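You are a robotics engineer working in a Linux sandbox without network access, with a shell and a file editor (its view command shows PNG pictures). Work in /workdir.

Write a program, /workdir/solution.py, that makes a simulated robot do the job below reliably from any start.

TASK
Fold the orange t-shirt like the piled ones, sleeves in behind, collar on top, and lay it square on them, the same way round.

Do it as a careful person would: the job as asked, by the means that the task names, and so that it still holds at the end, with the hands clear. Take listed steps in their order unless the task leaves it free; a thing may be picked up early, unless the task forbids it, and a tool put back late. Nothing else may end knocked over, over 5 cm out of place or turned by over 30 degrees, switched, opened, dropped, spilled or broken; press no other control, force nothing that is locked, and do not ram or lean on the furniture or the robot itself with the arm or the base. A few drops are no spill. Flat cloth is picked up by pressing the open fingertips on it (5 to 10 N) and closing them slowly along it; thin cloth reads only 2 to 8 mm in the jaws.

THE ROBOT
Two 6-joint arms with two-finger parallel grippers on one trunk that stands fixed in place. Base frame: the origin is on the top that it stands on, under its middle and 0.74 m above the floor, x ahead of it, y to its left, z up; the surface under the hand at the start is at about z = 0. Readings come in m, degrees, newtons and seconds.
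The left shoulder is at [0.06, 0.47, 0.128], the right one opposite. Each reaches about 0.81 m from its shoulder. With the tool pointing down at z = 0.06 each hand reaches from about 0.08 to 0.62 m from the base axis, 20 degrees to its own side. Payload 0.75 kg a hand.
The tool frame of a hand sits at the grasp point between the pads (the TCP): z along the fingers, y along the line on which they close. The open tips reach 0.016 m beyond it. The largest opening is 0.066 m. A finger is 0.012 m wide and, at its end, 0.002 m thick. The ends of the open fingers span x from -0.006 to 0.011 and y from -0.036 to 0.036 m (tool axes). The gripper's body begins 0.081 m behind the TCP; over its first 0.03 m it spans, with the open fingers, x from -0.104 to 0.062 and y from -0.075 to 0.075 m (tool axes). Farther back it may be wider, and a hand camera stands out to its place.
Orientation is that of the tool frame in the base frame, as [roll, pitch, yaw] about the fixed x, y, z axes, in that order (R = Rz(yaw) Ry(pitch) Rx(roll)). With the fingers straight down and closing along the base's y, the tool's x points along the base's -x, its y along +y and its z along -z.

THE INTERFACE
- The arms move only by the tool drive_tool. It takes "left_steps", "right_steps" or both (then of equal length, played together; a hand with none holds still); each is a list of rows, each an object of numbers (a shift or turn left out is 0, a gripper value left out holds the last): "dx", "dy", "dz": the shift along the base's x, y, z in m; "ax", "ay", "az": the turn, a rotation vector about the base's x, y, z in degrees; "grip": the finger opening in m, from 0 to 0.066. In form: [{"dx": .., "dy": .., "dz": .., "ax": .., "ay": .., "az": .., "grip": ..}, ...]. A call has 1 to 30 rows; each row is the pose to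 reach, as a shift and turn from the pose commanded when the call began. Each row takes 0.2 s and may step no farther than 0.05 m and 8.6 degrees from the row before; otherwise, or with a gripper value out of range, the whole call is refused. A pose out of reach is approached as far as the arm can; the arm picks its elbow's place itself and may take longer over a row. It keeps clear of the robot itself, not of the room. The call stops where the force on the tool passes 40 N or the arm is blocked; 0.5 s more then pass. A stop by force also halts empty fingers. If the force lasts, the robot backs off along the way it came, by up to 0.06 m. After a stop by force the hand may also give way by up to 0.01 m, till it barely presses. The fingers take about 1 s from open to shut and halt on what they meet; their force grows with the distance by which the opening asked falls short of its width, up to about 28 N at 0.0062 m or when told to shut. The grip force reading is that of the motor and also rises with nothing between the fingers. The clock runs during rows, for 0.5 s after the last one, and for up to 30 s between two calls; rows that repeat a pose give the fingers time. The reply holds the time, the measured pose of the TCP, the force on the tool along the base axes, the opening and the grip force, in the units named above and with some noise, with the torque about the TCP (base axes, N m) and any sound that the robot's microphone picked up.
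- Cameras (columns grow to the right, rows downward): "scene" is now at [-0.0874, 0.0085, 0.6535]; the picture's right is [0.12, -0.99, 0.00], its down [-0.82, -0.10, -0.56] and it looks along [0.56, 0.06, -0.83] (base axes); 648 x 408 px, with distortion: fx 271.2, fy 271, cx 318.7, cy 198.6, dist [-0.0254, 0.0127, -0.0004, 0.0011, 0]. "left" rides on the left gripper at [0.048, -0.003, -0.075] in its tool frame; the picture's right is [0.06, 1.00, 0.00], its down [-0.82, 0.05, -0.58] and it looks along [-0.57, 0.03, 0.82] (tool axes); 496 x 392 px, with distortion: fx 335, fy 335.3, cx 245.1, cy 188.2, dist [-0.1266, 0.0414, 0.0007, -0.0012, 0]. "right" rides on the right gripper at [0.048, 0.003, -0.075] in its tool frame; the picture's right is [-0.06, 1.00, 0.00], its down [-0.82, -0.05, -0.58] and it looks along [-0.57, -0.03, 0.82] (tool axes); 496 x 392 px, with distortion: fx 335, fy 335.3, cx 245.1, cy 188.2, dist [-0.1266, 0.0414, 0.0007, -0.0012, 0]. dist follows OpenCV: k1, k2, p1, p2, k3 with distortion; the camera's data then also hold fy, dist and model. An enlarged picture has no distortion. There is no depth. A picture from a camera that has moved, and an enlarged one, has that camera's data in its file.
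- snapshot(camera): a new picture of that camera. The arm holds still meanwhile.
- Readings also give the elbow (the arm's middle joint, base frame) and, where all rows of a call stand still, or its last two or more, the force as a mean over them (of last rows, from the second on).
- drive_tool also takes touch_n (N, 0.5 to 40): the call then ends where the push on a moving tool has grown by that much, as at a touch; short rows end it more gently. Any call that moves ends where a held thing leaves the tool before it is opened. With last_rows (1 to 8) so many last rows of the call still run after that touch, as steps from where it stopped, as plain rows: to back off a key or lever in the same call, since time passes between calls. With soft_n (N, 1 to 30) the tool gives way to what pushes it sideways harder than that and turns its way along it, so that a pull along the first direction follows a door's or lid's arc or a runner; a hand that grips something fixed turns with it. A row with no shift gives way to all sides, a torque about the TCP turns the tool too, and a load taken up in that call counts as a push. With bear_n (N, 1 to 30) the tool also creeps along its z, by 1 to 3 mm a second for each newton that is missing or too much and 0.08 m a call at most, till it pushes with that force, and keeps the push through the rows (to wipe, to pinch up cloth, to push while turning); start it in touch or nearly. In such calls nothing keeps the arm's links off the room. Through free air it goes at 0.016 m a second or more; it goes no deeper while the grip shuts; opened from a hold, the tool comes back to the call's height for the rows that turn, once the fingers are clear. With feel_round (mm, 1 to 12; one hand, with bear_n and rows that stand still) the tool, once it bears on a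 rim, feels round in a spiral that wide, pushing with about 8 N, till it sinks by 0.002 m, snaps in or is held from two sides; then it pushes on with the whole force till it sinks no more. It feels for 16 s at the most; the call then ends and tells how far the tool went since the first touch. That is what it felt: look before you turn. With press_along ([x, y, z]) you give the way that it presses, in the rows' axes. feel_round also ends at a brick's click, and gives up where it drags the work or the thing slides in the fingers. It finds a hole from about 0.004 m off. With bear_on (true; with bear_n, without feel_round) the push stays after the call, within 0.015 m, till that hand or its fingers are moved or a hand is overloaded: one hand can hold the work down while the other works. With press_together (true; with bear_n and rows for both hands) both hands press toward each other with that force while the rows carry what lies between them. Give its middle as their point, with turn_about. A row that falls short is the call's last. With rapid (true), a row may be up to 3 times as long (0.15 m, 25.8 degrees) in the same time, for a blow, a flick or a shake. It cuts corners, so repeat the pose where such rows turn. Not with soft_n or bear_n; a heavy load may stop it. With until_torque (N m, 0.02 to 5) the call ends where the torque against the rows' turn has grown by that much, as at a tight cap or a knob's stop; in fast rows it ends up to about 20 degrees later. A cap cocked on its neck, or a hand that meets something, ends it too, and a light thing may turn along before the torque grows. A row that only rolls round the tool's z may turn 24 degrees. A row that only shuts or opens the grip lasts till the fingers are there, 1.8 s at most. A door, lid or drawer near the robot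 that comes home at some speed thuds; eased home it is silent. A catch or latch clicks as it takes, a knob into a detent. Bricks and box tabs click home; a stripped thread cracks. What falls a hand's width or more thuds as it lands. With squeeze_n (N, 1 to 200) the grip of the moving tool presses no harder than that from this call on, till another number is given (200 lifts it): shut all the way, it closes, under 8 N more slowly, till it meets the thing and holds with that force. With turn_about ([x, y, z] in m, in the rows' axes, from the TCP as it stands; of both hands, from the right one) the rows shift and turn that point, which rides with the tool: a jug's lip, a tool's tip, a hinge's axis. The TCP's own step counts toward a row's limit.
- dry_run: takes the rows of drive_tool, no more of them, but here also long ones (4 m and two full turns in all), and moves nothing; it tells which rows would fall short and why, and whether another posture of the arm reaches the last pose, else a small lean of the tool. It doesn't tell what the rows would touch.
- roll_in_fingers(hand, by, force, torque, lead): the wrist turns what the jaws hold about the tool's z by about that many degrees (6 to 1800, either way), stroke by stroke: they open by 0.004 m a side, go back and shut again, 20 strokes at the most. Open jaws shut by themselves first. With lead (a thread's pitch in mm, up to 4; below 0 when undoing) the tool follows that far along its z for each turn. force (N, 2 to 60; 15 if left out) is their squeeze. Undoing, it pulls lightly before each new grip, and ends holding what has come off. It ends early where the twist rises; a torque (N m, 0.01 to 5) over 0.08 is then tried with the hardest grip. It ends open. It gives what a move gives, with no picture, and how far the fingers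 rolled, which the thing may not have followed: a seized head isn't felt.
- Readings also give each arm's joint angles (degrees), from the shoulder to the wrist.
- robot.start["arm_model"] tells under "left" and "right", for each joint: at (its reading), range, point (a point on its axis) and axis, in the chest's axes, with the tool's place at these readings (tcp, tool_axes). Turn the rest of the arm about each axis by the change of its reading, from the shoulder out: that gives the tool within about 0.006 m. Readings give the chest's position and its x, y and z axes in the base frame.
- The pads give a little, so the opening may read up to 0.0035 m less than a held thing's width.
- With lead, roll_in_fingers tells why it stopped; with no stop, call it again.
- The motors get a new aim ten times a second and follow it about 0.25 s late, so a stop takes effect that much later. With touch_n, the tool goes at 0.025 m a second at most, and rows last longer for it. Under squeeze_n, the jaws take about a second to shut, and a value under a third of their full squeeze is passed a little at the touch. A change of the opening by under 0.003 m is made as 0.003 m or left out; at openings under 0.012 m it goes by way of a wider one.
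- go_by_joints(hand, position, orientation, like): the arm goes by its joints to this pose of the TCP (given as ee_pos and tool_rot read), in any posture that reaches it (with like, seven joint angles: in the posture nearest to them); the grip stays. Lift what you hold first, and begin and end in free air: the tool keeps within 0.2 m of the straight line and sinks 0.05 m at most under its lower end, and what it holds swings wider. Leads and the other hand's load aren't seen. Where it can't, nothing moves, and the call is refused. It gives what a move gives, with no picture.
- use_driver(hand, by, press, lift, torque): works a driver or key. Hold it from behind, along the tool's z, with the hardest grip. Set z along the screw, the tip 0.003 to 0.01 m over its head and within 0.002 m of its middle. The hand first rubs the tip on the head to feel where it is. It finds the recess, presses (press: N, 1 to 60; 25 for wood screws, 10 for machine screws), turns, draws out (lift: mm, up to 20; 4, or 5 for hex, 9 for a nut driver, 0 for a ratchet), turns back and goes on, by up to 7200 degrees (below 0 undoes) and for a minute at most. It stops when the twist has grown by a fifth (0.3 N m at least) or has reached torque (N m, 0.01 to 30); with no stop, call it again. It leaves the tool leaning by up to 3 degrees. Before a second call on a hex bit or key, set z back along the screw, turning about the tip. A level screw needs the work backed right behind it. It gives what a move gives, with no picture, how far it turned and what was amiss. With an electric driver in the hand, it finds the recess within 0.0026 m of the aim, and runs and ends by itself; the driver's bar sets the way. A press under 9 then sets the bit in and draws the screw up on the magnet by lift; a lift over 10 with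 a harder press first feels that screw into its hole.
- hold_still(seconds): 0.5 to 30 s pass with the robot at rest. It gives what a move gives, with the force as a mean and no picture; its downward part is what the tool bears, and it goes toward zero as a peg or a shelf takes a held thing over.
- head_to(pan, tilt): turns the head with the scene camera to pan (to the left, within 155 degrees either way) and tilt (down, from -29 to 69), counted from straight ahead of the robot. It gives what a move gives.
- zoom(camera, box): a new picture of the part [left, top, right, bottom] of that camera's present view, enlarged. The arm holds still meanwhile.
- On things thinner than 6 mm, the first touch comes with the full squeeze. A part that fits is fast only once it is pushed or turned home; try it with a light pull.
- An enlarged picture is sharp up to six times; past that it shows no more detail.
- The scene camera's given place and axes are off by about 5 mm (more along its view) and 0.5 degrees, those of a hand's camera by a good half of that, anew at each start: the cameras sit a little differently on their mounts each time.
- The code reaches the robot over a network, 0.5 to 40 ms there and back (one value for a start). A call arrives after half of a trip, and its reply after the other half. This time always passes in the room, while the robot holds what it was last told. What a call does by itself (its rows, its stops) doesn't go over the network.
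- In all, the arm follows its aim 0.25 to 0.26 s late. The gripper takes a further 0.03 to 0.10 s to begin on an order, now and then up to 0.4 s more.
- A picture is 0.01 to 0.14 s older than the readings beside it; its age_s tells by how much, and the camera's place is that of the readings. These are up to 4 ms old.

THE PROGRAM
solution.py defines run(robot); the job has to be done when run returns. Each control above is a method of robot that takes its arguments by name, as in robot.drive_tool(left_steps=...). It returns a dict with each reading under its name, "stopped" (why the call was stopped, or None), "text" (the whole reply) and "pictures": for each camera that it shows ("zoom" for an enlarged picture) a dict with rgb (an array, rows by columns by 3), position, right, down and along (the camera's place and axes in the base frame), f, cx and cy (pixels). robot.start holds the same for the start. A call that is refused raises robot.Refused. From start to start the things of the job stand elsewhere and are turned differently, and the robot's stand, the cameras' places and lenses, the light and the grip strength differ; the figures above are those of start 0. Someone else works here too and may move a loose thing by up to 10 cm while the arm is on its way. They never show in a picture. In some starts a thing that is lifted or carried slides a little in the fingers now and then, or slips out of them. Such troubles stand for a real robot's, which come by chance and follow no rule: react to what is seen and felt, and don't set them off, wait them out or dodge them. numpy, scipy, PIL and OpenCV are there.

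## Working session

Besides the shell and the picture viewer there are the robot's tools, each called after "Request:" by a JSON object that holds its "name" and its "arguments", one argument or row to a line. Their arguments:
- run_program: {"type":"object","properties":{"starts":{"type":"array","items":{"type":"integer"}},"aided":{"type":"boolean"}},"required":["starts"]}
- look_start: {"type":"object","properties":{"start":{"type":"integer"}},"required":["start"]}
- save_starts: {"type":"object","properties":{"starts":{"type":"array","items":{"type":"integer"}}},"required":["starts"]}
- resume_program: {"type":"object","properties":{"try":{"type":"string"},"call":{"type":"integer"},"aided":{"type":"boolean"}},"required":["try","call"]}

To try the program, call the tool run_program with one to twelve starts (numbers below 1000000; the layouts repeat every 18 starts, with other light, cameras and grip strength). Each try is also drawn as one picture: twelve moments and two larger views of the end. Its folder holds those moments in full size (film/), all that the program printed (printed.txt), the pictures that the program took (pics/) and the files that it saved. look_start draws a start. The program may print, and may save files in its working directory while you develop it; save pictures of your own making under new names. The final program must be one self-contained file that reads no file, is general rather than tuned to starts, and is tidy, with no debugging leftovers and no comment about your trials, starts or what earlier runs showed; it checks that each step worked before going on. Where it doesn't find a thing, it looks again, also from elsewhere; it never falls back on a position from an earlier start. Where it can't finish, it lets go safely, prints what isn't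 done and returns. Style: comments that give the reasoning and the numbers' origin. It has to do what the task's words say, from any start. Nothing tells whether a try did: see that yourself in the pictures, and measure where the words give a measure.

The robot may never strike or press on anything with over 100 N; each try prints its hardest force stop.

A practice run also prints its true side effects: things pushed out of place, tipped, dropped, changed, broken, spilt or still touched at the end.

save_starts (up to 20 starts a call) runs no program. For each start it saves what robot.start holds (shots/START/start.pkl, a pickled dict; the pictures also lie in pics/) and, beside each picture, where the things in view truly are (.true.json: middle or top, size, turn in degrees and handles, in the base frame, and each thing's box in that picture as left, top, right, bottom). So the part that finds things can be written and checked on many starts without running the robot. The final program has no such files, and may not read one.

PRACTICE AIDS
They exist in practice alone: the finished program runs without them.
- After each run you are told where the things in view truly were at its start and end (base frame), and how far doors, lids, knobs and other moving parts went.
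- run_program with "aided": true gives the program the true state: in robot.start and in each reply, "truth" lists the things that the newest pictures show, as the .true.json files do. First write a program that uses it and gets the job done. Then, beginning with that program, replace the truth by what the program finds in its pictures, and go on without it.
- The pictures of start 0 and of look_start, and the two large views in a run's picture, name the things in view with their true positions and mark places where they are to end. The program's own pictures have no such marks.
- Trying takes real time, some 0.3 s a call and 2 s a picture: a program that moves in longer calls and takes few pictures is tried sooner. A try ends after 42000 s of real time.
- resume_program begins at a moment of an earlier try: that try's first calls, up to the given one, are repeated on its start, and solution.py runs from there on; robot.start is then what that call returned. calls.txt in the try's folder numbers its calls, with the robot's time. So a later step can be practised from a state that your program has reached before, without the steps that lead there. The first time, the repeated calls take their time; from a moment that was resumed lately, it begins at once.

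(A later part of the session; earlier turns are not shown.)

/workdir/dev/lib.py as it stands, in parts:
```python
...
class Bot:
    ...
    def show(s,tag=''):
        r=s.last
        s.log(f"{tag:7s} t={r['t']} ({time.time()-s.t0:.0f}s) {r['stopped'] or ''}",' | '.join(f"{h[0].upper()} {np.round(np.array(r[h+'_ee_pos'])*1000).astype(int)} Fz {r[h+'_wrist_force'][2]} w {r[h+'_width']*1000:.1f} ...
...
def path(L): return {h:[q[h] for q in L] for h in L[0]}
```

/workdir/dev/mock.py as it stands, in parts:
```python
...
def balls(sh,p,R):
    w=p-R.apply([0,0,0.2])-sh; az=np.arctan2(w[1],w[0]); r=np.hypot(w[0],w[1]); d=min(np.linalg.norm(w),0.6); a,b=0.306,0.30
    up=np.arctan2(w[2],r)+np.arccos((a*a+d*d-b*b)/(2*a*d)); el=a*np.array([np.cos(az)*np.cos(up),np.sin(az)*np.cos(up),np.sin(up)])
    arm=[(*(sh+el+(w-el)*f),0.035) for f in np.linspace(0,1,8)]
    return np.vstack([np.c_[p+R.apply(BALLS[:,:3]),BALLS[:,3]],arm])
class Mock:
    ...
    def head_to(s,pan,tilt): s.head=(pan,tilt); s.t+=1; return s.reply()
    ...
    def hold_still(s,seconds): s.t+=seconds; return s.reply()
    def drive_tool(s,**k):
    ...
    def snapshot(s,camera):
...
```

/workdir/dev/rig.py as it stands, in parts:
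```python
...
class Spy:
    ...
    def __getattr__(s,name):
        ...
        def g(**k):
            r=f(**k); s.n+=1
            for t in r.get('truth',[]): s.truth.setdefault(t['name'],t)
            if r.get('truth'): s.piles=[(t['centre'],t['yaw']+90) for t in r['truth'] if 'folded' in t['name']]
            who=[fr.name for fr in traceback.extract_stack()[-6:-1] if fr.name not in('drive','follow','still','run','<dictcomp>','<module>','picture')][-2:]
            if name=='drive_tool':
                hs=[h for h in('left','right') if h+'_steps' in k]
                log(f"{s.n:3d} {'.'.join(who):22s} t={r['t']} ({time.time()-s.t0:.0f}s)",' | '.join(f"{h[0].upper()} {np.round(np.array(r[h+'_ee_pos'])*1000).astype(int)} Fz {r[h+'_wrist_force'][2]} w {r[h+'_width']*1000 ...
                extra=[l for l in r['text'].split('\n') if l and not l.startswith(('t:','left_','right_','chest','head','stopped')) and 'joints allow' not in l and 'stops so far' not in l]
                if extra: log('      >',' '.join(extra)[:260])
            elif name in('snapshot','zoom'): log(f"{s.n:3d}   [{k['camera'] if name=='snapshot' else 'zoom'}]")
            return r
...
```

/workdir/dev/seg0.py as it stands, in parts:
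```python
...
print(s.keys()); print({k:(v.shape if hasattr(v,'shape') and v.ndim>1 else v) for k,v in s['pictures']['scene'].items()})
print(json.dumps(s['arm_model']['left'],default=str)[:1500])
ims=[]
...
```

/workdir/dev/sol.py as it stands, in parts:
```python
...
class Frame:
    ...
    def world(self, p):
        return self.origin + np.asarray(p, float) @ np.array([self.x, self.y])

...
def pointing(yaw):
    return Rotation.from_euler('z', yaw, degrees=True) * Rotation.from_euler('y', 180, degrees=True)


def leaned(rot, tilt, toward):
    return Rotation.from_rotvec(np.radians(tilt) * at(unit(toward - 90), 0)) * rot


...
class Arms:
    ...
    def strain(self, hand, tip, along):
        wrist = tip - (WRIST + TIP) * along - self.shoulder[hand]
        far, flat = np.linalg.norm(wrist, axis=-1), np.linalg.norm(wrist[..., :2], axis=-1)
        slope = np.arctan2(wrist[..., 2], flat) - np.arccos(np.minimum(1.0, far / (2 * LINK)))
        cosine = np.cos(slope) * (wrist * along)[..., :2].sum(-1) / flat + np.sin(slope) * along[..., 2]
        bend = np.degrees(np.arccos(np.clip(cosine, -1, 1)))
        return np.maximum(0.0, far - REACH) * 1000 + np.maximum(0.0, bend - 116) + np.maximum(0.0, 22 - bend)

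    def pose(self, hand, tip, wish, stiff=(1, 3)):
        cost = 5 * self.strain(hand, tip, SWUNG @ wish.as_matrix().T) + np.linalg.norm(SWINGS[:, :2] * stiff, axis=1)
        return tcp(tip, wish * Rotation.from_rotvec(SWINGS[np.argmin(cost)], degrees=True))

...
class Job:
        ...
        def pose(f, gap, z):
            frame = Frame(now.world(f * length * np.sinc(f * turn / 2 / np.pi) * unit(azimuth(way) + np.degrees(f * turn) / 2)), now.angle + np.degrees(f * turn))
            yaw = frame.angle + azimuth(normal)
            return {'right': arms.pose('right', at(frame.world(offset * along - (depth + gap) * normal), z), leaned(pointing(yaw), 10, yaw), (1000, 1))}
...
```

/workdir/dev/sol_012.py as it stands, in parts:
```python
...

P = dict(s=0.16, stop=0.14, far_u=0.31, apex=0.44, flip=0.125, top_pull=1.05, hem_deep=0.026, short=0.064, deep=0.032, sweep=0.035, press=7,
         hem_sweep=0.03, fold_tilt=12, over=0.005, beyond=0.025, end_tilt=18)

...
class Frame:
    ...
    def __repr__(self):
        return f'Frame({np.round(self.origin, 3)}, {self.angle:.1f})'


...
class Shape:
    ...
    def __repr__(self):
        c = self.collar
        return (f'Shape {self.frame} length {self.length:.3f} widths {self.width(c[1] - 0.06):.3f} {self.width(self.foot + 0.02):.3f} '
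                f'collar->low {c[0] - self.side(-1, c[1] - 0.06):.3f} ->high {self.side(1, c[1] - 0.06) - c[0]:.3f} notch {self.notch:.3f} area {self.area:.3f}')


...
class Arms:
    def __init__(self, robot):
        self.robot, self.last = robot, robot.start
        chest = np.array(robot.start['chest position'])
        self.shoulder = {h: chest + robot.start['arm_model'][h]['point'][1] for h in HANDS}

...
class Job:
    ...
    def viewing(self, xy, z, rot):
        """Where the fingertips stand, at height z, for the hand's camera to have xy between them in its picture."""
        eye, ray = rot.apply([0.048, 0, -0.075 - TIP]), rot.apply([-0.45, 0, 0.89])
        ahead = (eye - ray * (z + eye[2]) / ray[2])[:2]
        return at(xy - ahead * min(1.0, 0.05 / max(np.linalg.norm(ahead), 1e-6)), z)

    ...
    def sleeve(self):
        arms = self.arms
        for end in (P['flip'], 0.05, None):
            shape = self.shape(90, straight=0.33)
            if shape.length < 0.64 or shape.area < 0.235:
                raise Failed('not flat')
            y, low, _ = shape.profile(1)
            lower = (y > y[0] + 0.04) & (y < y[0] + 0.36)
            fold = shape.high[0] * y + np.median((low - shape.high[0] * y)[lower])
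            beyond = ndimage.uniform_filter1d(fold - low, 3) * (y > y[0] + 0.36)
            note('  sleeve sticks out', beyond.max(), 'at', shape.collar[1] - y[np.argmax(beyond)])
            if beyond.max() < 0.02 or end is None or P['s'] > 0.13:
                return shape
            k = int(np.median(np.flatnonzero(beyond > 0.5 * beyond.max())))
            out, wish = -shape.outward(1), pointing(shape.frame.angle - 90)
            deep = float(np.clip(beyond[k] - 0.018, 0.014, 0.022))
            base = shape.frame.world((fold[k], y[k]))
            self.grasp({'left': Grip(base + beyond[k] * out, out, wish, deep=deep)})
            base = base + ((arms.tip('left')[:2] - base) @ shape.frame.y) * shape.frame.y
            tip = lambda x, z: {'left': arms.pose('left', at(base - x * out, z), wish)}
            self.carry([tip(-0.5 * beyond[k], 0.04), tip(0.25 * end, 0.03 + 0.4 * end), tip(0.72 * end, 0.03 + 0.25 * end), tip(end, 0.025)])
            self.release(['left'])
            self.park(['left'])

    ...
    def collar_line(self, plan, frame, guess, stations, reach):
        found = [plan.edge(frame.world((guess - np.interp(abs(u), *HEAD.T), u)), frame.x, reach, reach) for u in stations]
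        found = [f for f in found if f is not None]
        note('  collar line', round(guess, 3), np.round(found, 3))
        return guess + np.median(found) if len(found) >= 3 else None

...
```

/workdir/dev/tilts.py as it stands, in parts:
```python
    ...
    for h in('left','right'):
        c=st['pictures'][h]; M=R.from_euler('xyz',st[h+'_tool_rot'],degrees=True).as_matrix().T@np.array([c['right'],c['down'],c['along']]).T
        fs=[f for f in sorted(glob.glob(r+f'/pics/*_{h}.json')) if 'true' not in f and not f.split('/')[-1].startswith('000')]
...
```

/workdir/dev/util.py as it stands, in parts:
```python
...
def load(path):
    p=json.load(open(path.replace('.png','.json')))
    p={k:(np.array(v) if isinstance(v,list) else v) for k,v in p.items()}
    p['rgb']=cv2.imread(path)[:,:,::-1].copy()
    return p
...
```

View /workdir/view/s.png

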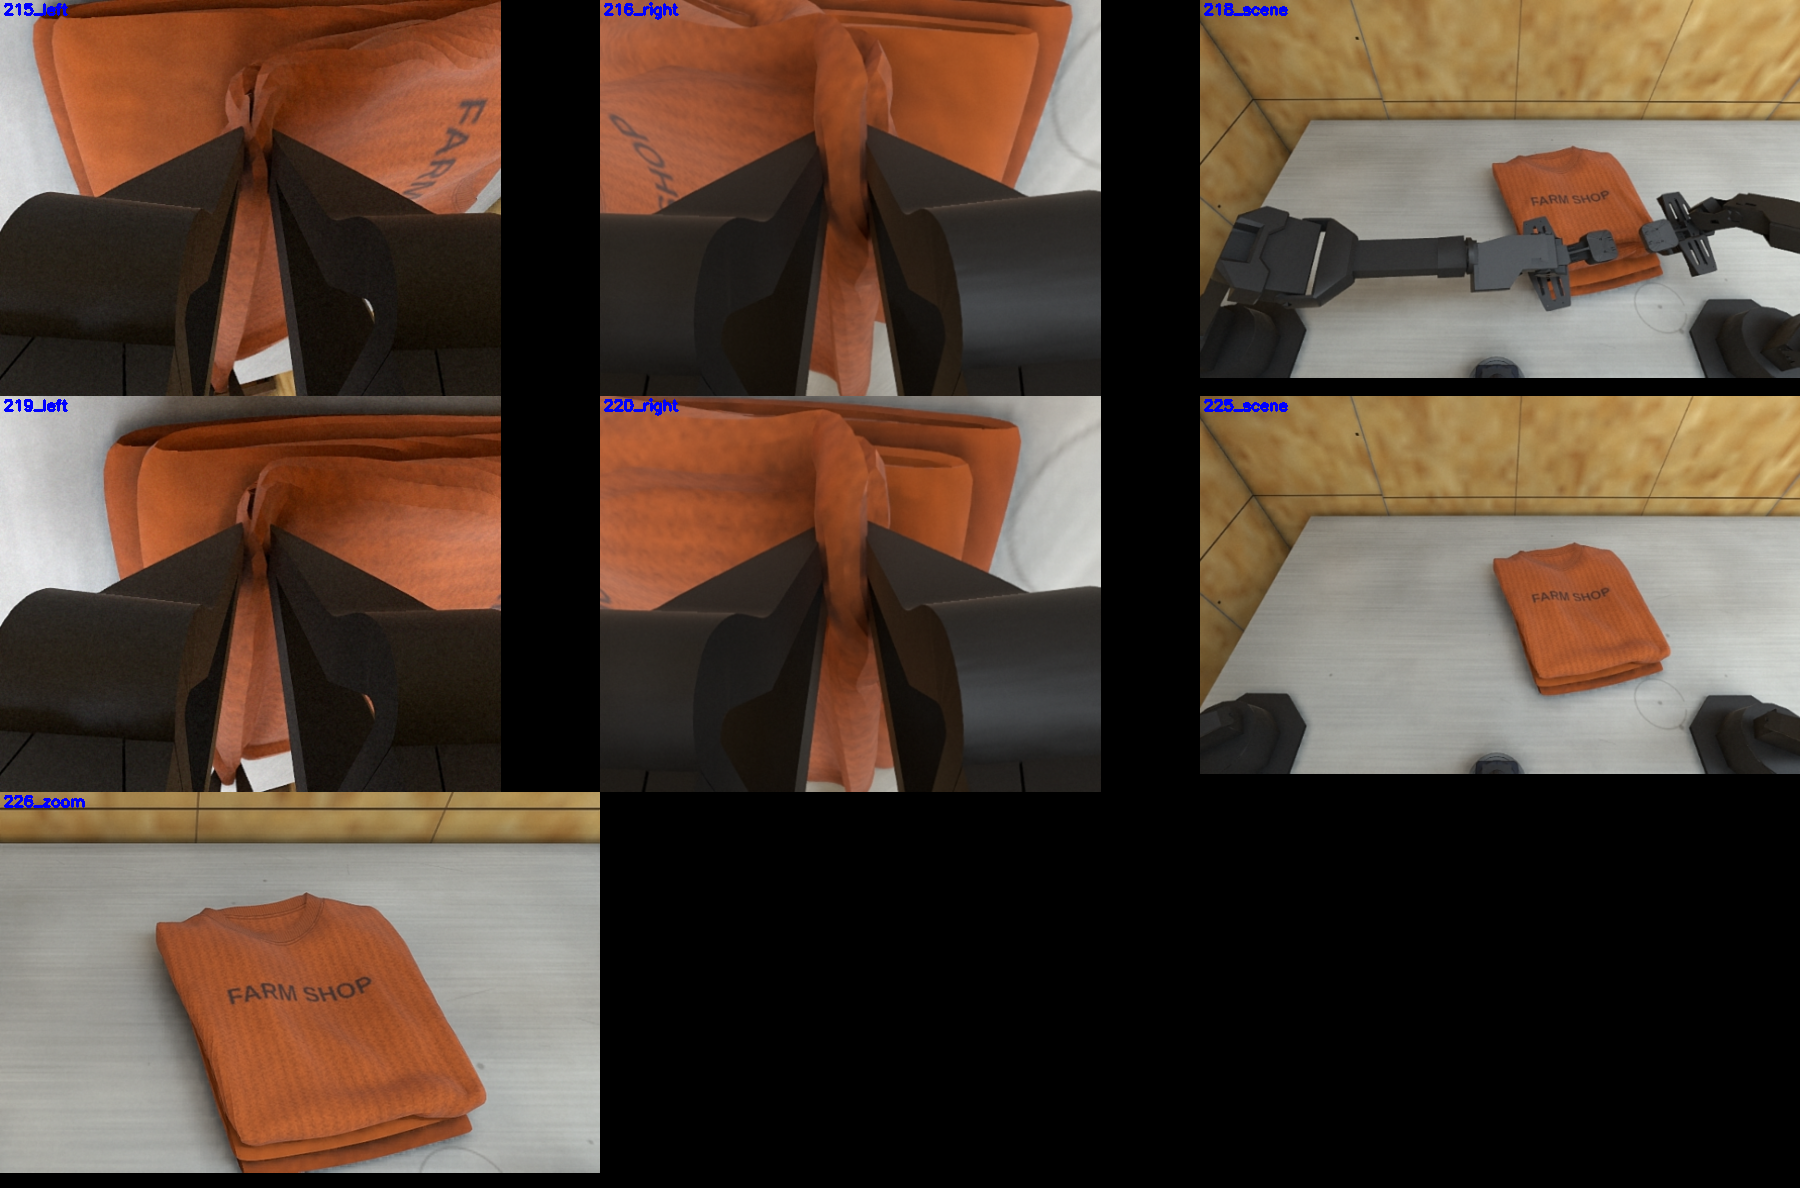

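```bash
cd /workdir && cat > dev/feas.py <<'EOF'
import sys; sys.path.insert(0,'/workdir/dev')
import mock,sol_012 as sol; from sol_012 import *
m=mock.Mock(); arms=Arms(m)
SH={h:np.array([0.06,0.47 if h=='left' else -0.47,0.128]) for h in HANDS}
sign={'left':1,'right':-1}; deep=0.036; hang=0.355-deep; span=0.23
wish=lambda h,angle,apart: leaned(pointing(angle+90+sign[h]*90),apart,angle+90+sign[h]*90)
def ev(pile):
    end=Frame(pile.world((-0.182+deep-0.005,0)),pile.angle+90); worst=0; twist=0; gap=9; pole=9; leanL=0
    for x,z,tilt in [(hang+0.025,hang+0.035,0),(hang+0.015,hang+0.005,18),(0.83*hang,0.9*hang,18),(0.52*hang,0.63*hang,18),(0.2*hang,0.31*hang,18),(0,0.018,18),(-0.035,0.024,18)]:
        B={}
        for h in HANDS:
            w=leaned(wish(h,end.angle,12),tilt,end.angle-90); tip=at(end.world((sign[h]*span/2,-x)),0.039+z)
            p,R=arms.pose(h,tip,w); worst=max(worst,arms.strain(h,tip,R.apply(UP)))
            y=R.apply([0,1,0]); twist=max(twist,abs(np.degrees(np.arcsin(y[:2]@end.x))))
            B[h]=mock.balls(SH[h],p,R); pole=min(pole,(np.hypot(B[h][:,0],B[h][:,1])-B[h][:,3]-np.where(B[h][:,2]<0.12,0.055,0.03)).min())
            if h=='left' and x==0: leanL=np.degrees(np.arccos(-R.apply(UP)[2]))
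        L,R_=B['left'],B['right']; gap=min(gap,(np.linalg.norm(L[:,None,:3]-R_[None,:,:3],axis=-1)-L[:,None,3]-R_[None,:,3]).min())
    return worst,twist,gap,pole,leanL
for y in (-0.15,-0.18,-0.21):
    print('y',y,'  cells: strain/twist/gap/pole/leanL')
    for x in (0.33,0.36,0.39,0.42,0.45):
        print(f' x {x}',' | '.join('%3d: %2.0f/%2.0f/%3.0f/%3.0f/%2.0f'%((a,)+tuple(np.array(ev(Frame((x,y),a)))*[1,1,1000,1000,1])) for a in (-8,0,8,16,24,32)))
EOF
python dev/feas.py
```

```text
y -0.15   cells: strain/twist/gap/pole/leanL
 x 0.33  -8:  0/31/ 47/ 24/22 |   0:  0/27/ 47/  8/22 |   8:  0/26/ 47/ -4/22 |  16:  0/24/ 47/-15/22 |  24:  0/22/ 47/-12/19 |  32:  0/17/ 64/ 20/18
 x 0.36  -8:  0/40/ 47/ 54/22 |   0:  0/32/ 47/ 38/22 |   8:  0/28/ 47/ 23/22 |  16:  0/27/ 47/ 10/22 |  24:  0/24/ 47/ 13/19 |  32:  0/18/ 66/ 33/18
 x 0.39  -8: 21/39/ 47/ 84/22 |   0:  0/38/ 47/ 68/22 |   8:  0/32/ 47/ 50/22 |  16:  0/29/ 47/ 34/22 |  24:  0/27/ 55/ 47/23 |  32:  0/26/ 68/ 67/17
 x 0.42  -8: 43/35/ 47/114/22 |   0: 11/45/ 47/ 97/22 |   8:  1/38/ 47/ 77/22 |  16:  0/33/ 47/ 59/22 |  24:  0/28/ 55/ 74/23 |  32:  0/23/ 73/ 91/21
 x 0.45  -8: 64/34/ 47/144/22 |   0: 36/38/ 47/127/22 |   8:  2/46/ 47/103/22 |  16:  0/38/ 47/ 84/22 |  24:  0/31/ 63/ 86/25 |  32:  1/29/ 77/112/20
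y -0.18   cells: strain/twist/gap/pole/leanL
 x 0.33  -8:  1/43/ 47/ 28/22 |   0:  0/34/ 47/ 12/22 |   8:  0/31/ 47/ -4/22 |  16:  0/28/ 47/-20/22 |  24:  0/27/ 64/ -0/20 |  32:  0/17/ 81/ 38/22
 x 0.36  -8: 23/40/ 47/ 57/22 |   0:  1/40/ 47/ 40/22 |   8:  0/33/ 47/ 23/22 |  16:  0/29/ 47/  5/22 |  24:  0/25/ 65/ 34/18 |  32:  0/19/ 83/ 72/23
 x 0.39  -8: 43/37/ 47/ 86/22 |   0:  7/48/ 47/ 69/22 |   8:  0/36/ 47/ 48/22 |  16:  1/32/ 47/ 31/22 |  24:  0/28/ 71/ 52/25 |  32:  0/22/ 86/ 76/24
 x 0.42  -8: 63/35/ 47/116/22 |   0: 35/40/ 47/ 96/22 |   8:  0/46/ 47/ 72/22 |  16:  0/37/ 55/ 56/23 |  24:  0/29/ 73/ 65/21 |  32:  0/28/ 92/108/26
 x 0.45  -8: 83/34/ 47/145/22 |   0: 55/38/ 47/121/22 |   8: 29/41/ 47/ 97/22 |  16:  1/42/ 55/ 80/26 |  24:  0/33/ 79/ 89/30 |  32:  1/26/ 98/112/29
y -0.21   cells: strain/twist/gap/pole/leanL
 x 0.33  -8: 27/41/ 47/ 33/22 |   0:  2/41/ 47/ 13/22 |   8:  0/33/ 47/ -6/22 |  16:  0/33/ 63/ -6/21 |  24:  0/27/ 83/ 42/23 |  32:  0/19/ 99/ 57/30
 x 0.36  -8: 45/39/ 47/ 63/22 |   0: 10/48/ 47/ 40/22 |   8:  0/38/ 47/ 19/22 |  16:  0/33/ 66/ 20/18 |  24:  0/32/ 86/ 56/24 |  32:  0/21/104/ 95/33
 x 0.39  -8: 64/37/ 47/ 92/22 |   0: 35/39/ 47/ 65/22 |   8:  1/44/ 47/ 45/22 |  16:  0/30/ 71/ 56/27 |  24:  0/29/ 89/ 72/27 |  32:  0/21/109/101/34
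 x 0.42  -8: 84/36/ 47/118/22 |   0: 55/39/ 47/ 90/22 |   8: 26/44/ 55/ 70/23 |  16:  1/40/ 71/ 52/25 |  24:  0/29/ 95/ 69/33 |  32:  0/18/114/114/35
 x 0.45  -8: 103/35/ 47/142/22 |   0: 75/39/ 47/115/22 |   8: 46/41/ 55/ 94/26 |  16: 11/45/ 79/ 76/30 |  24:  1/35/ 99/ 82/29 |  32:  0/22/120/119/37
```

```bash
cd /workdir && python - <<'EOF'
import json,glob,numpy as np
for n in range(18):
    fs=glob.glob(f'shots/{n}/pics/*scene.true.json')
    t=json.load(open(fs[0]))
    t=t if isinstance(t,list) else t.get('things',t)
    print(n,[(x['name'][:14],np.round(x['centre'],3).tolist(),x.get('yaw')) for x in t])
EOF
python - <<'EOF'
import json
print(open('/workdir/shots/3/pics/000_scene.true.json').read()[:1500])
EOF
cat /workdir/dev/util.py; grep -h "pinch [0-9]" /workdir/runs/01[0-2]*/log.txt | sort | uniq -c
```

```text
0 [('work t-shirt', [0.305, 0.002, 0.007], None)]
1 [('work t-shirt', [0.359, -0.02, 0.007], None)]
2 [('work t-shirt', [0.353, 0.044, 0.007], None)]
3 [('work t-shirt', [0.417, -0.065, 0.007], None), ('folded work t-', [0.452, -0.654, 0.029], -80.0), ('folded work t-', [0.468, -0.65, 0.009], -83.0)]
4 [('work t-shirt', [0.375, 0.038, 0.007], None)]
5 [('work t-shirt', [0.447, 0.18, 0.007], None), ('folded work t-', [0.366, -0.402, 0.029], -85.0), ('folded work t-', [0.383, -0.403, 0.009], -87.0)]
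6 [('work t-shirt', [0.389, 0.047, 0.007], None)]
7 [('work t-shirt', [0.364, -0.008, 0.007], None)]
8 [('work t-shirt', [0.433, -0.028, 0.007], None), ('folded work t-', [0.399, -0.583, 0.029], -82.0), ('folded work t-', [0.415, -0.58, 0.009], -84.0)]
9 [('work t-shirt', [0.416, 0.057, 0.007], None)]
10 [('work t-shirt', [0.364, 0.006, 0.007], None)]
11 [('work t-shirt', [0.371, -0.027, 0.007], None)]
12 [('work t-shirt', [0.364, 0.026, 0.007], None)]
13 [('work t-shirt', [0.364, -0.03, 0.007], None)]
14 [('work t-shirt', [0.371, -0.044, 0.007], None)]
15 [('work t-shirt', [0.378, -0.024, 0.007], None)]
16 [('work t-shirt', [0.365, -0.022, 0.007], None)]
17 [('work t-shirt', [0.428, -0.031, 0.007], None)]
{"time_s": 0.0, "things": [{"name": "work t-shirt", "centre": [0.417, -0.065, 0.007], "corners": [[0.331, 0.204, 0.014], [0.198, -0.278, 0.01], [0.45, -0.419, 0.007], [0.598, 0.291, 0.002]], "top_z": 0.03, "own_corners": [[0.574, 0.104, 0.002], [0.386, -0.357, 0.002], [0.398, -0.41, 0.008], [0.599, 0.273, 0.018]], "lies_open": 0.46, "neck": [0.37, -0.029, 0.01], "box": [237, 175, 472, 298]}, {"name": "folded work t-shirt", "centre": [0.452, -0.654, 0.029], "size": [0.286, 0.372, 0.02], "yaw": -80.0, "tilt": 0, "foot_top_z": [0.02, 0.039], "box": [478, 171, 643, 273]}, {"name": "folded work t-shirt", "centre": [0.468, -0.65, 0.009], "size": [0.286, 0.372, 0.02], "yaw": -83.0, "tilt": 0, "foot_top_z": [-0.004, 0.022], "box": [477, 184, 636, 272]}]}
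import cv2,numpy as np,json,pickle
def load(path):
    p=json.load(open(path.replace('.png','.json')))
    p={k:(np.array(v) if isinstance(v,list) else v) for k,v in p.items()}
    p['rgb']=cv2.imread(path)[:,:,::-1].copy()
    return p
def project(p,P):
    d=np.asarray(P,float)-p['position']
    z=d@p['along']; z=np.where(z>1e-3,z,np.nan)
    x=d@p['right']/z; y=d@p['down']/z
    if 'dist' in p:
        k1,k2,p1,p2,k3=p['dist']; r=x*x+y*y; s=1+k1*r+k2*r*r+k3*r**3
        x,y=x*s+2*p1*x*y+p2*(r+2*x*x), y*s+p1*(r+2*y*y)+2*p2*x*y
    return np.stack([p['f']*x+p['cx'],p.get('fy',p['f'])*y+p['cy']],-1)
def top(p,z=0,x=(-0.2,0.9),y=(-1.0,0.8),res=0.0015,grid=True):
    xs=np.arange(x[1],x[0],-res); ys=np.arange(y[1],y[0],-res)
    X,Y=np.meshgrid(xs,ys,indexing='ij')
    uv=np.nan_to_num(project(p,np.stack([X,Y,np.full_like(X,z)],-1)),nan=-10).astype(np.float32)
    im=cv2.remap(p['rgb'],uv[...,0],uv[...,1],cv2.INTER_CUBIC)[:,:,::-1].copy()
    if grid:
        o=im.copy()
        for gx in np.arange(np.ceil(x[0]*10)/10,x[1],0.1):
            r=int(round((x[1]-gx)/res)); cv2.line(o,(0,r),(im.shape[1],r),(255,0,0),1); cv2.putText(im,f'{gx:.1f}',(2,r-2),0,0.4,(255,0,0),1); cv2.putText(o,f'{gx:.1f}',(2,r-2),0,0.4,(255,0,0),1)
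        for gy in np.arange(np.ceil(y[0]*10)/10,y[1],0.1):
            c=int(round((y[1]-gy)/res)); cv2.line(o,(c,0),(c,im.shape[0]),(255,0,0),1); cv2.putText(im,f'{gy:.1f}',(c+2,12),0,0.4,(255,0,0),1); cv2.putText(o,f'{gy:.1f}',(c+2,12),0,0.4,(255,0,0),1)
        im=cv2.addWeighted(im,0.75,o,0.25,0)
    return im
      1   pinch 2.0 0.0
      1   pinch 2.0 0.002
      1   pinch 2.0 0.0022
      1   pinch 2.0 0.0026
      1   pinch 2.0 0.0029
      1   pinch 2.0 0.003
      1   pinch 2.0 0.0031
      1   pinch 2.0 0.0034
      2   pinch 2.0 0.0035
      1   pinch 2.0 0.0041
      3   pinch 2.0 0.0042
      2   pinch 2.0 0.0046
      1   pinch 3.0 0.005
```

```bash
cd /workdir && cat > dev/sol.py <<'EOF'
"""Fold the loose t-shirt like the piled ones and lay it square on them.

The shirt is hung by one long side and laid out on its front, both sides are folded in over its back and the hem is folded up. The
packet is then lifted by its folded end and laid over onto the pile, which brings the collar on top. Only one hand reaches the pile
where it stands, so it is pushed to where both do, and pushed back afterwards.

Lengths are in metres and angles in degrees, in the base frame unless a Frame is named.
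"""
import re

import cv2
import numpy as np
from scipy import ndimage, optimize
from scipy.spatial.transform import Rotation, Slerp

HANDS = ('left', 'right')
UP = np.array([0.0, 0.0, 1.0])
PRESS_DOWN = [0, 0, -1]

# The arm, from its description and its model: TCP to fingertips, TCP to wrist, the length of a link, and the farthest that the wrist
# may be from the shoulder with the elbow still a little bent.
TIP, WRIST, LINK, REACH = 0.016, 0.2, 0.303, 0.575

P = dict(s=0.06, stop=0.14, far_u=0.31, far_turn=1.0, apex=0.44, top_pull=1.05, hem_deep=0.026, short=0.064, deep=0.036, sweep=0.035, press=7,
         hem_sweep=0.03, fold_tilt=12, over=0.005, beyond=0.025, end_tilt=18, thin_tilt=2.5, droop=0.0, first=0.388, foot_loop=1)

# Outlines as the scene camera sees them. LOOSE: the shirt as it is left lying, in three panels with its back up; the origin is its
# right shoulder. PILED: a folded shirt about its middle, x toward the collar. HEAD: how far the shirt's upper edge lies below the
# collar's tips, by distance from the centre line.
LOOSE = np.array([(0.122, -0.158), (0.151, -0.142), (0.125, 0.334), (0.111, 0.421), (0.103, 0.580), (0.080, 0.584),
                  (-0.033, 0.490), (-0.019, 0.445), (-0.146, 0.432), (-0.140, -0.073), (0.055, -0.096), (0.095, -0.151)])
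PILED = np.array([(0.163, 0.084), (0.146, 0.102), (0.142, 0.13), (0.132, 0.137), (-0.182, 0.134), (-0.182, -0.138), (0.135, -0.141),
                  (0.145, -0.133), (0.149, -0.08), (0.165, -0.063), (0.152, -0.03), (0.148, 0.01), (0.151, 0.05)])
HEAD = np.array([(0.04, 0.022), (0.077, 0.0), (0.093, 0.017), (0.14, 0.036)])
PILE_HALF = np.array([0.186, 0.143])
PILE_TOP = 0.039
PILE_FOOT = -0.182
SHIRT_LENGTH = 0.69


class Failed(Exception):
    """The job cannot go on."""


class Again(Failed):
    """The step went wrong in a way that letting go and looking again may cure."""


def note(*a):
    print(*a)


def unit(angle):
    return np.array([np.cos(np.radians(angle)), np.sin(np.radians(angle))])


def azimuth(v):
    return float(np.degrees(np.arctan2(v[1], v[0])))


def wrap(angle):
    return (angle + 180.0) % 360.0 - 180.0


def at(xy, z):
    return np.array([xy[0], xy[1], z])


class Frame:
    """A place and a turn on the table."""

    def __init__(self, origin, angle):
        self.origin, self.angle = np.array(origin[:2], float), float(angle)
        self.x, self.y = unit(angle), unit(angle + 90)

    def world(self, p):
        return self.origin + np.asarray(p, float) @ np.array([self.x, self.y])

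    def local(self, p):
        return (np.asarray(p, float)[..., :2] - self.origin) @ np.array([self.x, self.y]).T

    def toward(self, other, part):
        return Frame(self.origin + part * (other.origin - self.origin), self.angle + part * wrap(other.angle - self.angle))

    def near(self, other, distance, angle):
        return np.linalg.norm(other.origin - self.origin) < distance and abs(wrap(other.angle - self.angle)) < angle

    def __repr__(self):
        return f'Frame({np.round(self.origin, 3)}, {self.angle:.1f})'


# ---------------------------------------------------------------- seeing

def project(cam, points):
    """Pixels of points in the base frame; far outside the picture for those that the lens cannot see."""
    d = points - cam['position']
    depth = d @ cam['along']
    depth = np.where(depth > 0.01, depth, np.nan)
    x, y = d @ cam['right'] / depth, d @ cam['down'] / depth
    r2 = x * x + y * y
    if 'dist' in cam:
        k1, k2, p1, p2, k3 = cam['dist']
        s = np.where(r2 < 3.0, 1 + k1 * r2 + k2 * r2 ** 2 + k3 * r2 ** 3, np.nan)
        x, y = x * s + 2 * p1 * x * y + p2 * (r2 + 2 * x * x), y * s + p1 * (r2 + 2 * y * y) + 2 * p2 * x * y
    uv = np.stack([cam['f'] * x + cam['cx'], cam.get('fy', cam['f']) * y + cam['cy']], -1)
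    return np.nan_to_num(uv, nan=-100.0).astype(np.float32)


class Plan:
    """A picture redrawn as a map of the level plane at height z, each cell being cloth, bare or unseen."""

    def __init__(self, cam, z, low=(-0.05, -1.0), high=(0.8, 0.9), step=0.002):
        self.z, self.low, self.step, self.eye = z, np.array(low, float), step, np.array(cam['position'][:2])
        x, y = np.meshgrid(np.arange(low[0], high[0], step), np.arange(low[1], high[1], step), indexing='ij')
        self.xy = np.stack([x, y], -1)
        uv = project(cam, np.stack([x, y, np.full_like(x, z)], -1))
        smooth = cv2.GaussianBlur(cam['rgb'].astype(np.float32), (0, 0), 0.8)
        rgb = cv2.remap(smooth, uv[..., 0], uv[..., 1], cv2.INTER_LINEAR)
        # The robot is black, so dark cells count as unseen. The weights of the logarithms sum to zero, which cancels the light's
        # strength, and they put the grey table and the yellow wall on the same side, away from orange.
        self.seen = rgb.max(-1) > 0.42 * np.percentile(smooth.max(-1), 90)
        self.cloth = self.seen & (np.log(rgb + 8) @ [1.0, -1.5, 0.5] > 0.12)

    def index(self, p):
        i = np.rint((np.asarray(p) - self.low) / self.step).astype(int)
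        return tuple(np.clip(i[..., k], 0, self.seen.shape[k] - 1) for k in (0, 1))

    def blobs(self):
        """Masks of the patches of cloth that cover a fifth of a folded shirt or more."""
        labels, count = ndimage.label(ndimage.binary_opening(self.cloth, iterations=1))
        areas = np.bincount(labels.ravel()) * self.step ** 2
        return [ndimage.binary_fill_holes(labels == k) for k in range(1, count + 1) if areas[k] > 0.02]

    def rim(self, mask, facing=None):
        """Points of the outline that no arm hides; with facing, only those that face the camera or only those that do not."""
        hidden = ndimage.binary_dilation(ndimage.binary_opening(~self.seen & ~mask, iterations=3), iterations=4)
        rim = mask & ~ndimage.binary_erosion(mask) & ~hidden
        if facing is not None:
            inward = np.stack(np.gradient(ndimage.gaussian_filter(mask.astype(float), 4)), -1)
            rim &= ((inward * (self.xy - self.eye)).sum(-1) > 0) == facing
        return self.xy[rim]

    def edge(self, p, out, inside=0.04, outside=0.05, mask=None):
        """How far from p, along out, the cloth ends; None unless bare table is seen just beyond it or beyond its shadow."""
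        mask = self.cloth if mask is None else mask
        t = np.arange(outside, -inside, -0.001)
        found = []
        for side in (-0.004, 0.0, 0.004):
            i = self.index(p + side * np.array([-out[1], out[0]]) + t[:, None] * out)
            on, bare = mask[i], self.seen[i] & ~mask[i]
            starts = [k for k in range(4, len(t) - 5) if on[k:k + 5].all() and not on[k - 1]]
            if starts and bare[max(0, starts[0] - 18):starts[0]].sum() >= 3:
                found.append(t[starts[0]])
        return float(np.median(found)) if len(found) >= 2 else None


def outline_distance(polygon, points):
    a, b = polygon, np.roll(polygon, -1, 0)
    d = points[:, None] - a
    t = np.clip((d * (b - a)).sum(-1) / ((b - a) ** 2).sum(-1), 0, 1)
    return np.linalg.norm(d - t[..., None] * (b - a), axis=-1).min(1)


def fit_outline(polygon, rim, angles, centre, weight=1.0):
    """The Frame that lays the polygon on the rim's points, and the share of them that then lie on it."""
    if len(rim) < 50:
        return None, 0.0
    some = slice(None, None, max(1, len(rim) // 300))
    rim, weight = rim[some], np.broadcast_to(weight, len(rim))[some]
    distance = lambda q: outline_distance(polygon, Frame(q, q[2] * 100).local(rim))
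    middle = (polygon.max(0) + polygon.min(0)) / 2
    fits = [optimize.least_squares(lambda q: weight * distance(q), [*(centre - Frame((0, 0), angle).world(middle)), angle / 100],
                                   loss='soft_l1', f_scale=0.004, max_nfev=40) for angle in angles]
    best = min(fits, key=lambda fit: fit.cost).x
    return Frame(best, wrap(best[2] * 100)), float(np.average(distance(best) < 0.012, weights=weight))


def fit_line(t, value):
    """A straight line through most of the values, leaving out the worst."""
    keep = np.ones(len(t), bool)
    for _ in range(4):
        line = np.polyfit(t[keep], value[keep], 1)
        error = np.abs(np.polyval(line, t) - value)
        keep = error <= max(0.004, np.percentile(error, 70))
    return line


class Shape:
    """The shirt lying flat, at any stage of folding. Its frame's y points to the collar; low and high are the lines of its sides."""

    def __init__(self, plan, mask, collar_about, straight):
        self.plan, self.mask, self.straight = plan, mask, straight
        self.points = plan.xy[mask]
        box = cv2.minAreaRect((self.points * 1000).astype(np.float32))
        if min(box[1]) < 220:
            raise Failed('the shirt is bunched up')
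        self.frame = Frame(self.points.mean(0), collar_about - 90 + ((box[2] - collar_about + 45) % 90 - 45))
        for _ in range(2):
            self.measure()
            self.frame = Frame(self.frame.origin, self.frame.angle - np.degrees(np.arctan((self.low[0] + self.high[0]) / 2)))
        self.measure()

    def profile(self, axis):
        """Stations 4 mm apart along one axis, with the cloth's least and greatest reach along the other."""
        q = self.frame.local(self.points)
        cell = np.rint(q[:, axis] / 0.004).astype(int)
        cells = np.unique(cell)
        return cells * 0.004, ndimage.minimum(q[:, 1 - axis], cell, cells), ndimage.maximum(q[:, 1 - axis], cell, cells)

    def measure(self):
        y, low, high = self.profile(1)
        body = (y > y[0] + 0.04) & (y < y[-1] - 0.08)
        # While the far sleeve is still spread, that side is straight only up to the armpit.
        part = body & (y < y[0] + self.straight)
        self.low, self.high = fit_line(y[body], low[body]), fit_line(y[part], high[part])
        x, foot, head = self.profile(0)
        self.foot = float(np.median(foot))
        self.area = len(self.points) * self.plan.step ** 2
        # The collar is the pair of peaks, 0.154 apart as in HEAD, that stands highest and has the deepest dip between.
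        gap = round(0.154 / 0.004)
        peak = ndimage.maximum_filter1d(head, 5)
        score = [peak[k] + peak[k + gap] - np.median(head[k + 8:k + gap - 8]) for k in range(len(x) - gap)]
        k = int(np.argmax(ndimage.uniform_filter1d(np.array(score), 5, mode='nearest')))
        self.collar = np.array([(x[k] + x[k + gap]) / 2, (peak[k] + peak[k + gap]) / 2])
        self.notch = float(self.collar[1] - np.median(head[k + 8:k + gap - 8]))
        self.length = self.collar[1] - self.foot

    def side(self, sign, y):
        return float(np.polyval(self.high if sign > 0 else self.low, y))

    def width(self, y):
        return self.side(1, y) - self.side(-1, y)

    def outward(self, sign):
        slope = (self.high if sign > 0 else self.low)[0]
        return sign * unit(self.frame.angle - np.degrees(np.arctan(slope)))

    def edge_point(self, sign, y):
        p = self.frame.world((self.side(sign, y), y))
        out = self.outward(sign)
        return p + (self.plan.edge(p, out, mask=self.mask) or 0.0) * out

    def corner(self, sign):
        """The y at which the foot end meets one side."""
        p = self.edge_point(sign, self.foot + 0.03) - 0.024 * self.outward(sign)
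        return self.frame.local(p - (self.plan.edge(p, -self.frame.y, 0.04, 0.1, self.mask) or 0.03) * self.frame.y)[1]

    def __repr__(self):
        c = self.collar
        return (f'Shape {self.frame} length {self.length:.3f} widths {self.width(c[1] - 0.06):.3f} {self.width(self.foot + 0.02):.3f} '
                f'collar->low {c[0] - self.side(-1, c[1] - 0.06):.3f} ->high {self.side(1, c[1] - 0.06) - c[0]:.3f} notch {self.notch:.3f} area {self.area:.3f}')


# ---------------------------------------------------------------- moving

def pointing(yaw):
    """Fingers straight down, the gripper's long side toward yaw and its camera on the other."""
    return Rotation.from_euler('z', yaw, degrees=True) * Rotation.from_euler('y', 180, degrees=True)


def leaned(rot, tilt, toward):
    """rot, tilted so that the fingertips lead in the direction toward."""
    return Rotation.from_rotvec(np.radians(tilt) * at(unit(toward - 90), 0)) * rot


def tcp(tip, rot):
    return tip - rot.apply(TIP * UP), rot


# All the ways in which the tool may be swung off a wished orientation without rolling it, and where its z then points.
SWINGS = np.stack(np.meshgrid(np.arange(-132, 133, 3), np.arange(-99, 100, 3), [0]), -1).reshape(-1, 3)
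SWUNG = Rotation.from_rotvec(SWINGS, degrees=True).apply(UP)


class Arms:
    """Both arms, driven through poses given as (TCP position, Rotation)."""

    def __init__(self, robot):
        self.robot, self.last = robot, robot.start
        chest = np.array(robot.start['chest position'])
        self.shoulder = {h: chest + robot.start['arm_model'][h]['point'][1] for h in HANDS}

    def pos(self, hand):
        return np.array(self.last[hand + '_ee_pos'], float)

    def rot(self, hand):
        return Rotation.from_euler('xyz', self.last[hand + '_tool_rot'], degrees=True)

    def width(self, hand):
        return self.last[hand + '_width']

    def push(self, hand):
        return self.last[hand + '_wrist_force'][2]

    def tip(self, hand):
        return self.pos(hand) + self.rot(hand).apply(TIP * UP)

    def strain(self, hand, tip, along):
        """By how many mm and degrees a pose exceeds the arm's reach and the wrist's bend (22 keeps it off its singular pose)."""
        wrist = tip - (WRIST + TIP) * along - self.shoulder[hand]
        far, flat = np.linalg.norm(wrist, axis=-1), np.linalg.norm(wrist[..., :2], axis=-1)
        slope = np.arctan2(wrist[..., 2], flat) - np.arccos(np.minimum(1.0, far / (2 * LINK)))
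        cosine = np.cos(slope) * (wrist * along)[..., :2].sum(-1) / flat + np.sin(slope) * along[..., 2]
        bend = np.degrees(np.arccos(np.clip(cosine, -1, 1)))
        return np.maximum(0.0, far - REACH) * 1000 + np.maximum(0.0, bend - 116) + np.maximum(0.0, 22 - bend)

    def pose(self, hand, tip, wish, stiff=(1, 3)):
        """The reachable pose with the fingertips at tip that is nearest to wish; stiff prices swings about the tool's x and y."""
        cost = 5 * self.strain(hand, tip, SWUNG @ wish.as_matrix().T) + np.linalg.norm(SWINGS[:, :2] * stiff, axis=1)
        return tcp(tip, wish * Rotation.from_rotvec(SWINGS[np.argmin(cost)], degrees=True))

    def touching(self, hand, xy, wish):
        """An orientation for xy on the table, swung only about the line of the fingertips, so that both still touch."""
        rot = self.pose(hand, at(xy, 0.04), wish, (1000, 1))[1]
        along = rot.apply(UP)
        if self.strain(hand, at(xy, 0.04), along) > 15 or along[2] > -0.55:
            raise Failed('the shirt is out of reach')
        return rot

    def shifted(self, hands, shift):
        return {h: self.pose(h, self.tip(h) + shift, self.rot(h), (1, 1)) for h in hands}

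    def drive(self, rows, **options):
        try:
            self.last = self.robot.drive_tool(**{h + '_steps': r for h, r in rows.items()}, **options)
        except self.robot.Refused as refusal:
            note('  REFUSED', refusal)
            self.last = dict(self.robot.hold_still(seconds=0.5), stopped=str(refusal))
        return self.last['stopped']

    def still(self, hands, rows, **options):
        return self.drive({h: rows for h in hands}, **options)

    def rows(self, path, speed):
        """Rows from the measured pose through the path's stops, each with the number of stops that are done after it.

        The robot adds them to the commanded pose, which takes out the sag that the soft joints have just now.
        """
        start = now = {h: (self.pos(h), self.rot(h)) for h in path[0]}
        for k, stop in enumerate(path):
            # A row lasts 0.2 s and may turn 8.6 degrees.
            count = max(max(np.linalg.norm(stop[h][0] - now[h][0]) / (0.2 * speed),
                            np.degrees((stop[h][1] * now[h][1].inv()).magnitude()) / 8.0) for h in now)
            turn = {h: Slerp([0, 1], Rotation.concatenate([now[h][1], stop[h][1]])) for h in now}
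            for f in np.linspace(0, 1, max(1, int(np.ceil(count))) + 1)[1:]:
                values = {h: (*(now[h][0] + f * (stop[h][0] - now[h][0]) - start[h][0]),
                              *(turn[h](f) * start[h][1].inv()).as_rotvec(degrees=True)) for h in now}
                yield k + int(f), {h: dict(zip(('dx', 'dy', 'dz', 'ax', 'ay', 'az'), map(float, v))) for h, v in values.items()}
            now = stop

    def follow(self, path, speed=0.2, grip=None, **options):
        """Go through the path's stops (a pose for each moving hand); returns why the robot stopped, or None."""
        fingers = {} if grip is None else {'grip': grip}
        fell_short = False
        while path:
            done, rows = zip(*list(self.rows(path, speed))[:30])
            if self.drive({h: [{**row[h], **fingers} for row in rows] for h in path[0]}, **options):
                return self.last['stopped']
            # A row out of reach ends the call. Its stop is tried once more from there, and then left out.
            short = re.search(r'out of reach[^\n]*?row (\d+)', self.last['text'])
            reached = done[min(int(short[1]), len(done)) - 1] if short else done[-1]
            path = path[max(reached, 1 if short and fell_short else 0):]
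            fell_short = bool(short)
        return None


# ---------------------------------------------------------------- steering the pile

def arc(pose, length, bend):
    """Where a pile at (x, y, angle) ends when it is pushed sideways by length (to its left if above 0), bending by radians a metre.

    Its side stays flush with the two fingertips, so it runs like a cart and has to be steered like one.
    """
    turn = bend * length
    chord, mean = length * np.sinc(turn / 2 / np.pi), np.radians(pose[2]) + turn / 2
    return pose[0] - chord * np.sin(mean), pose[1] + chord * np.cos(mean), pose[2] + np.degrees(turn)


def lever(length, bend):
    """Where along its side the pile is pushed: 0.045 off the middle for each unit of bend, as friction under its face asks."""
    return 0.045 * bend


def crowding(pose, plate):
    """By how much a pile comes nearer than 0.135 to the middle of the right arm's plate (radius 0.115) or leaves the table."""
    c, s = np.cos(np.radians(pose[2])), np.sin(np.radians(pose[2]))
    dx, dy = plate[0] - pose[0], plate[1] - pose[1]
    gap = np.hypot(np.maximum(np.abs(dx * c + dy * s) - PILE_HALF[0], 0), np.maximum(np.abs(dy * c - dx * s) - PILE_HALF[1], 0))
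    return np.maximum.reduce([0.135 - gap, pose[0] - 0.51, 0.34 - pose[0], pose[1] + 0.14, -0.72 - pose[1], 0 * gap])


def plan_push(pile, miss, plate):
    """The first of at most two arcs (length, bend) that bring miss(x, y, angle) well under 1."""
    # A bend of 2.2 puts the outer fingertip 0.13 from the side's middle, still on the shirts.
    lengths = np.r_[-0.5:-0.029:0.02, 0.04:0.501:0.02, 0.0]
    length, bend = (g.ravel() for g in np.meshgrid(lengths, np.linspace(-2.2, 2.2, 17)))
    start = (*pile.origin, pile.angle)
    middle = [v[:, None] for v in arc(start, length, bend)]
    price = (length != 0) * 0.25 + np.abs(length) * (0.5 + 0.15 * bend ** 2)
    allowed = crowding(start, plate)
    crowded = lambda pose: np.maximum.reduce([crowding(arc(pose, f * length, bend), plate) for f in (0.25, 0.5, 0.75, 1)]) - allowed
    first = price + 100 * np.maximum(crowded(start), 0) + 1000 * (length == 0)
    cost = first[:, None] + price + 100 * np.maximum(crowded(middle), 0) + 2 * np.maximum(miss(*arc(middle, length, bend)), 0.35)
    k = np.argmin(cost.min(1))
    return float(length[k]), float(bend[k])


def around(goal, distance, angle):
    """A measure of the pile's pose that is under 1 near goal."""
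    return lambda x, y, turn: np.maximum(np.hypot(x - goal.origin[0], y - goal.origin[1]) / distance, np.abs(turn - goal.angle) / angle)


def in_reach_of_both(x, y, turn):
    """Under 1 where the left hand reaches over the pile's collar and the right one, at its foot, is clear of the camera's post."""
    return np.maximum.reduce([np.abs(x - 0.374 - 0.0023 * turn) / 0.02, np.abs(y + 0.165) / 0.022, np.abs(turn - 14) / 11])


# ---------------------------------------------------------------- the job

class Grip:
    """A place on the cloth's edge to be taken between one finger on the cloth and one on the table.

    out points off the cloth there; near a corner, end points to the other edge, which is kept margin away. The inner finger lands
    deep inside. tilt raises it by the cloth's thickness, so that the outer one scrapes the table and gets under the edge.
    """

    def __init__(self, point, out, wish, end=None, margin=0.018, deep=0.026, tilt=None):
        self.point, self.out, self.wish, self.end = np.array(point), out, wish, end
        self.margin, self.deep, self.tilt = margin, deep, P['thin_tilt'] if tilt is None else tilt


class Job:
    def __init__(self, robot):
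        self.robot, self.arms = robot, Arms(robot)
        self.pile = None
        self.home = None
        self.pile_top = PILE_TOP
        self.sight = None

    # ------------------------------------------------------------ looking

    def picture(self, camera='scene'):
        return self.robot.snapshot(camera=camera)['pictures'][camera]

    def close_up(self, hand, point, z=0.006):
        return Plan(self.picture(hand), z, point - 0.14, point + 0.14, 0.001)

    def find_pile(self):
        """Measure the pile. The outline that faces the camera lies on the table; the rest is the edge of its top."""
        near = np.array([0.4, -0.6]) if self.pile is None else self.pile.origin
        for pan in (0.6 * azimuth(near), azimuth(near), 0.3 * azimuth(near)):
            self.robot.head_to(pan=pan, tilt=46)
            cam = self.picture()
            plans = Plan(cam, 0.005), Plan(cam, self.pile_top)
            masks = [min(plan.blobs(), key=lambda b: np.linalg.norm(plan.xy[b].mean(0) - near), default=None) for plan in plans]
            if masks[0] is None or masks[1] is None:
                continue
            low, top = plans[0].rim(masks[0], True), plans[1].rim(masks[1], False)
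            centre = plans[1].xy[masks[1]].mean(0)
            fit, share = fit_outline(PILED, np.r_[low, top], range(-30, 31, 15), centre, np.r_[np.ones(len(low)), np.full(len(top), 0.25)])
            if share > 0.6:
                self.pile, self.sight = fit, (plans[0], masks[0])
                self.top_shirt = fit_outline(PILED, top, [fit.angle], centre)[0] or fit
                note('pile', self.pile, round(share, 2), 'top', self.top_shirt, getattr(self.robot, 'piles', ''))
                return self.pile
        raise Failed('the pile cannot be made out')

    def shirt(self, z):
        """The map and the mask of the largest patch of cloth that is not the pile."""
        for pan in (0, 20, -15):
            self.robot.head_to(pan=pan, tilt=50)
            plan = Plan(self.picture(), z)
            blobs = [b for b in plan.blobs() if np.linalg.norm(plan.xy[b].mean(0) - self.pile.origin) > 0.2]
            if blobs:
                self.sight = plan, max(blobs, key=np.sum)
                return self.sight
        raise Failed('the shirt is not to be seen')

    def loose_shirt(self):
        plan, mask = self.shirt(0.006)
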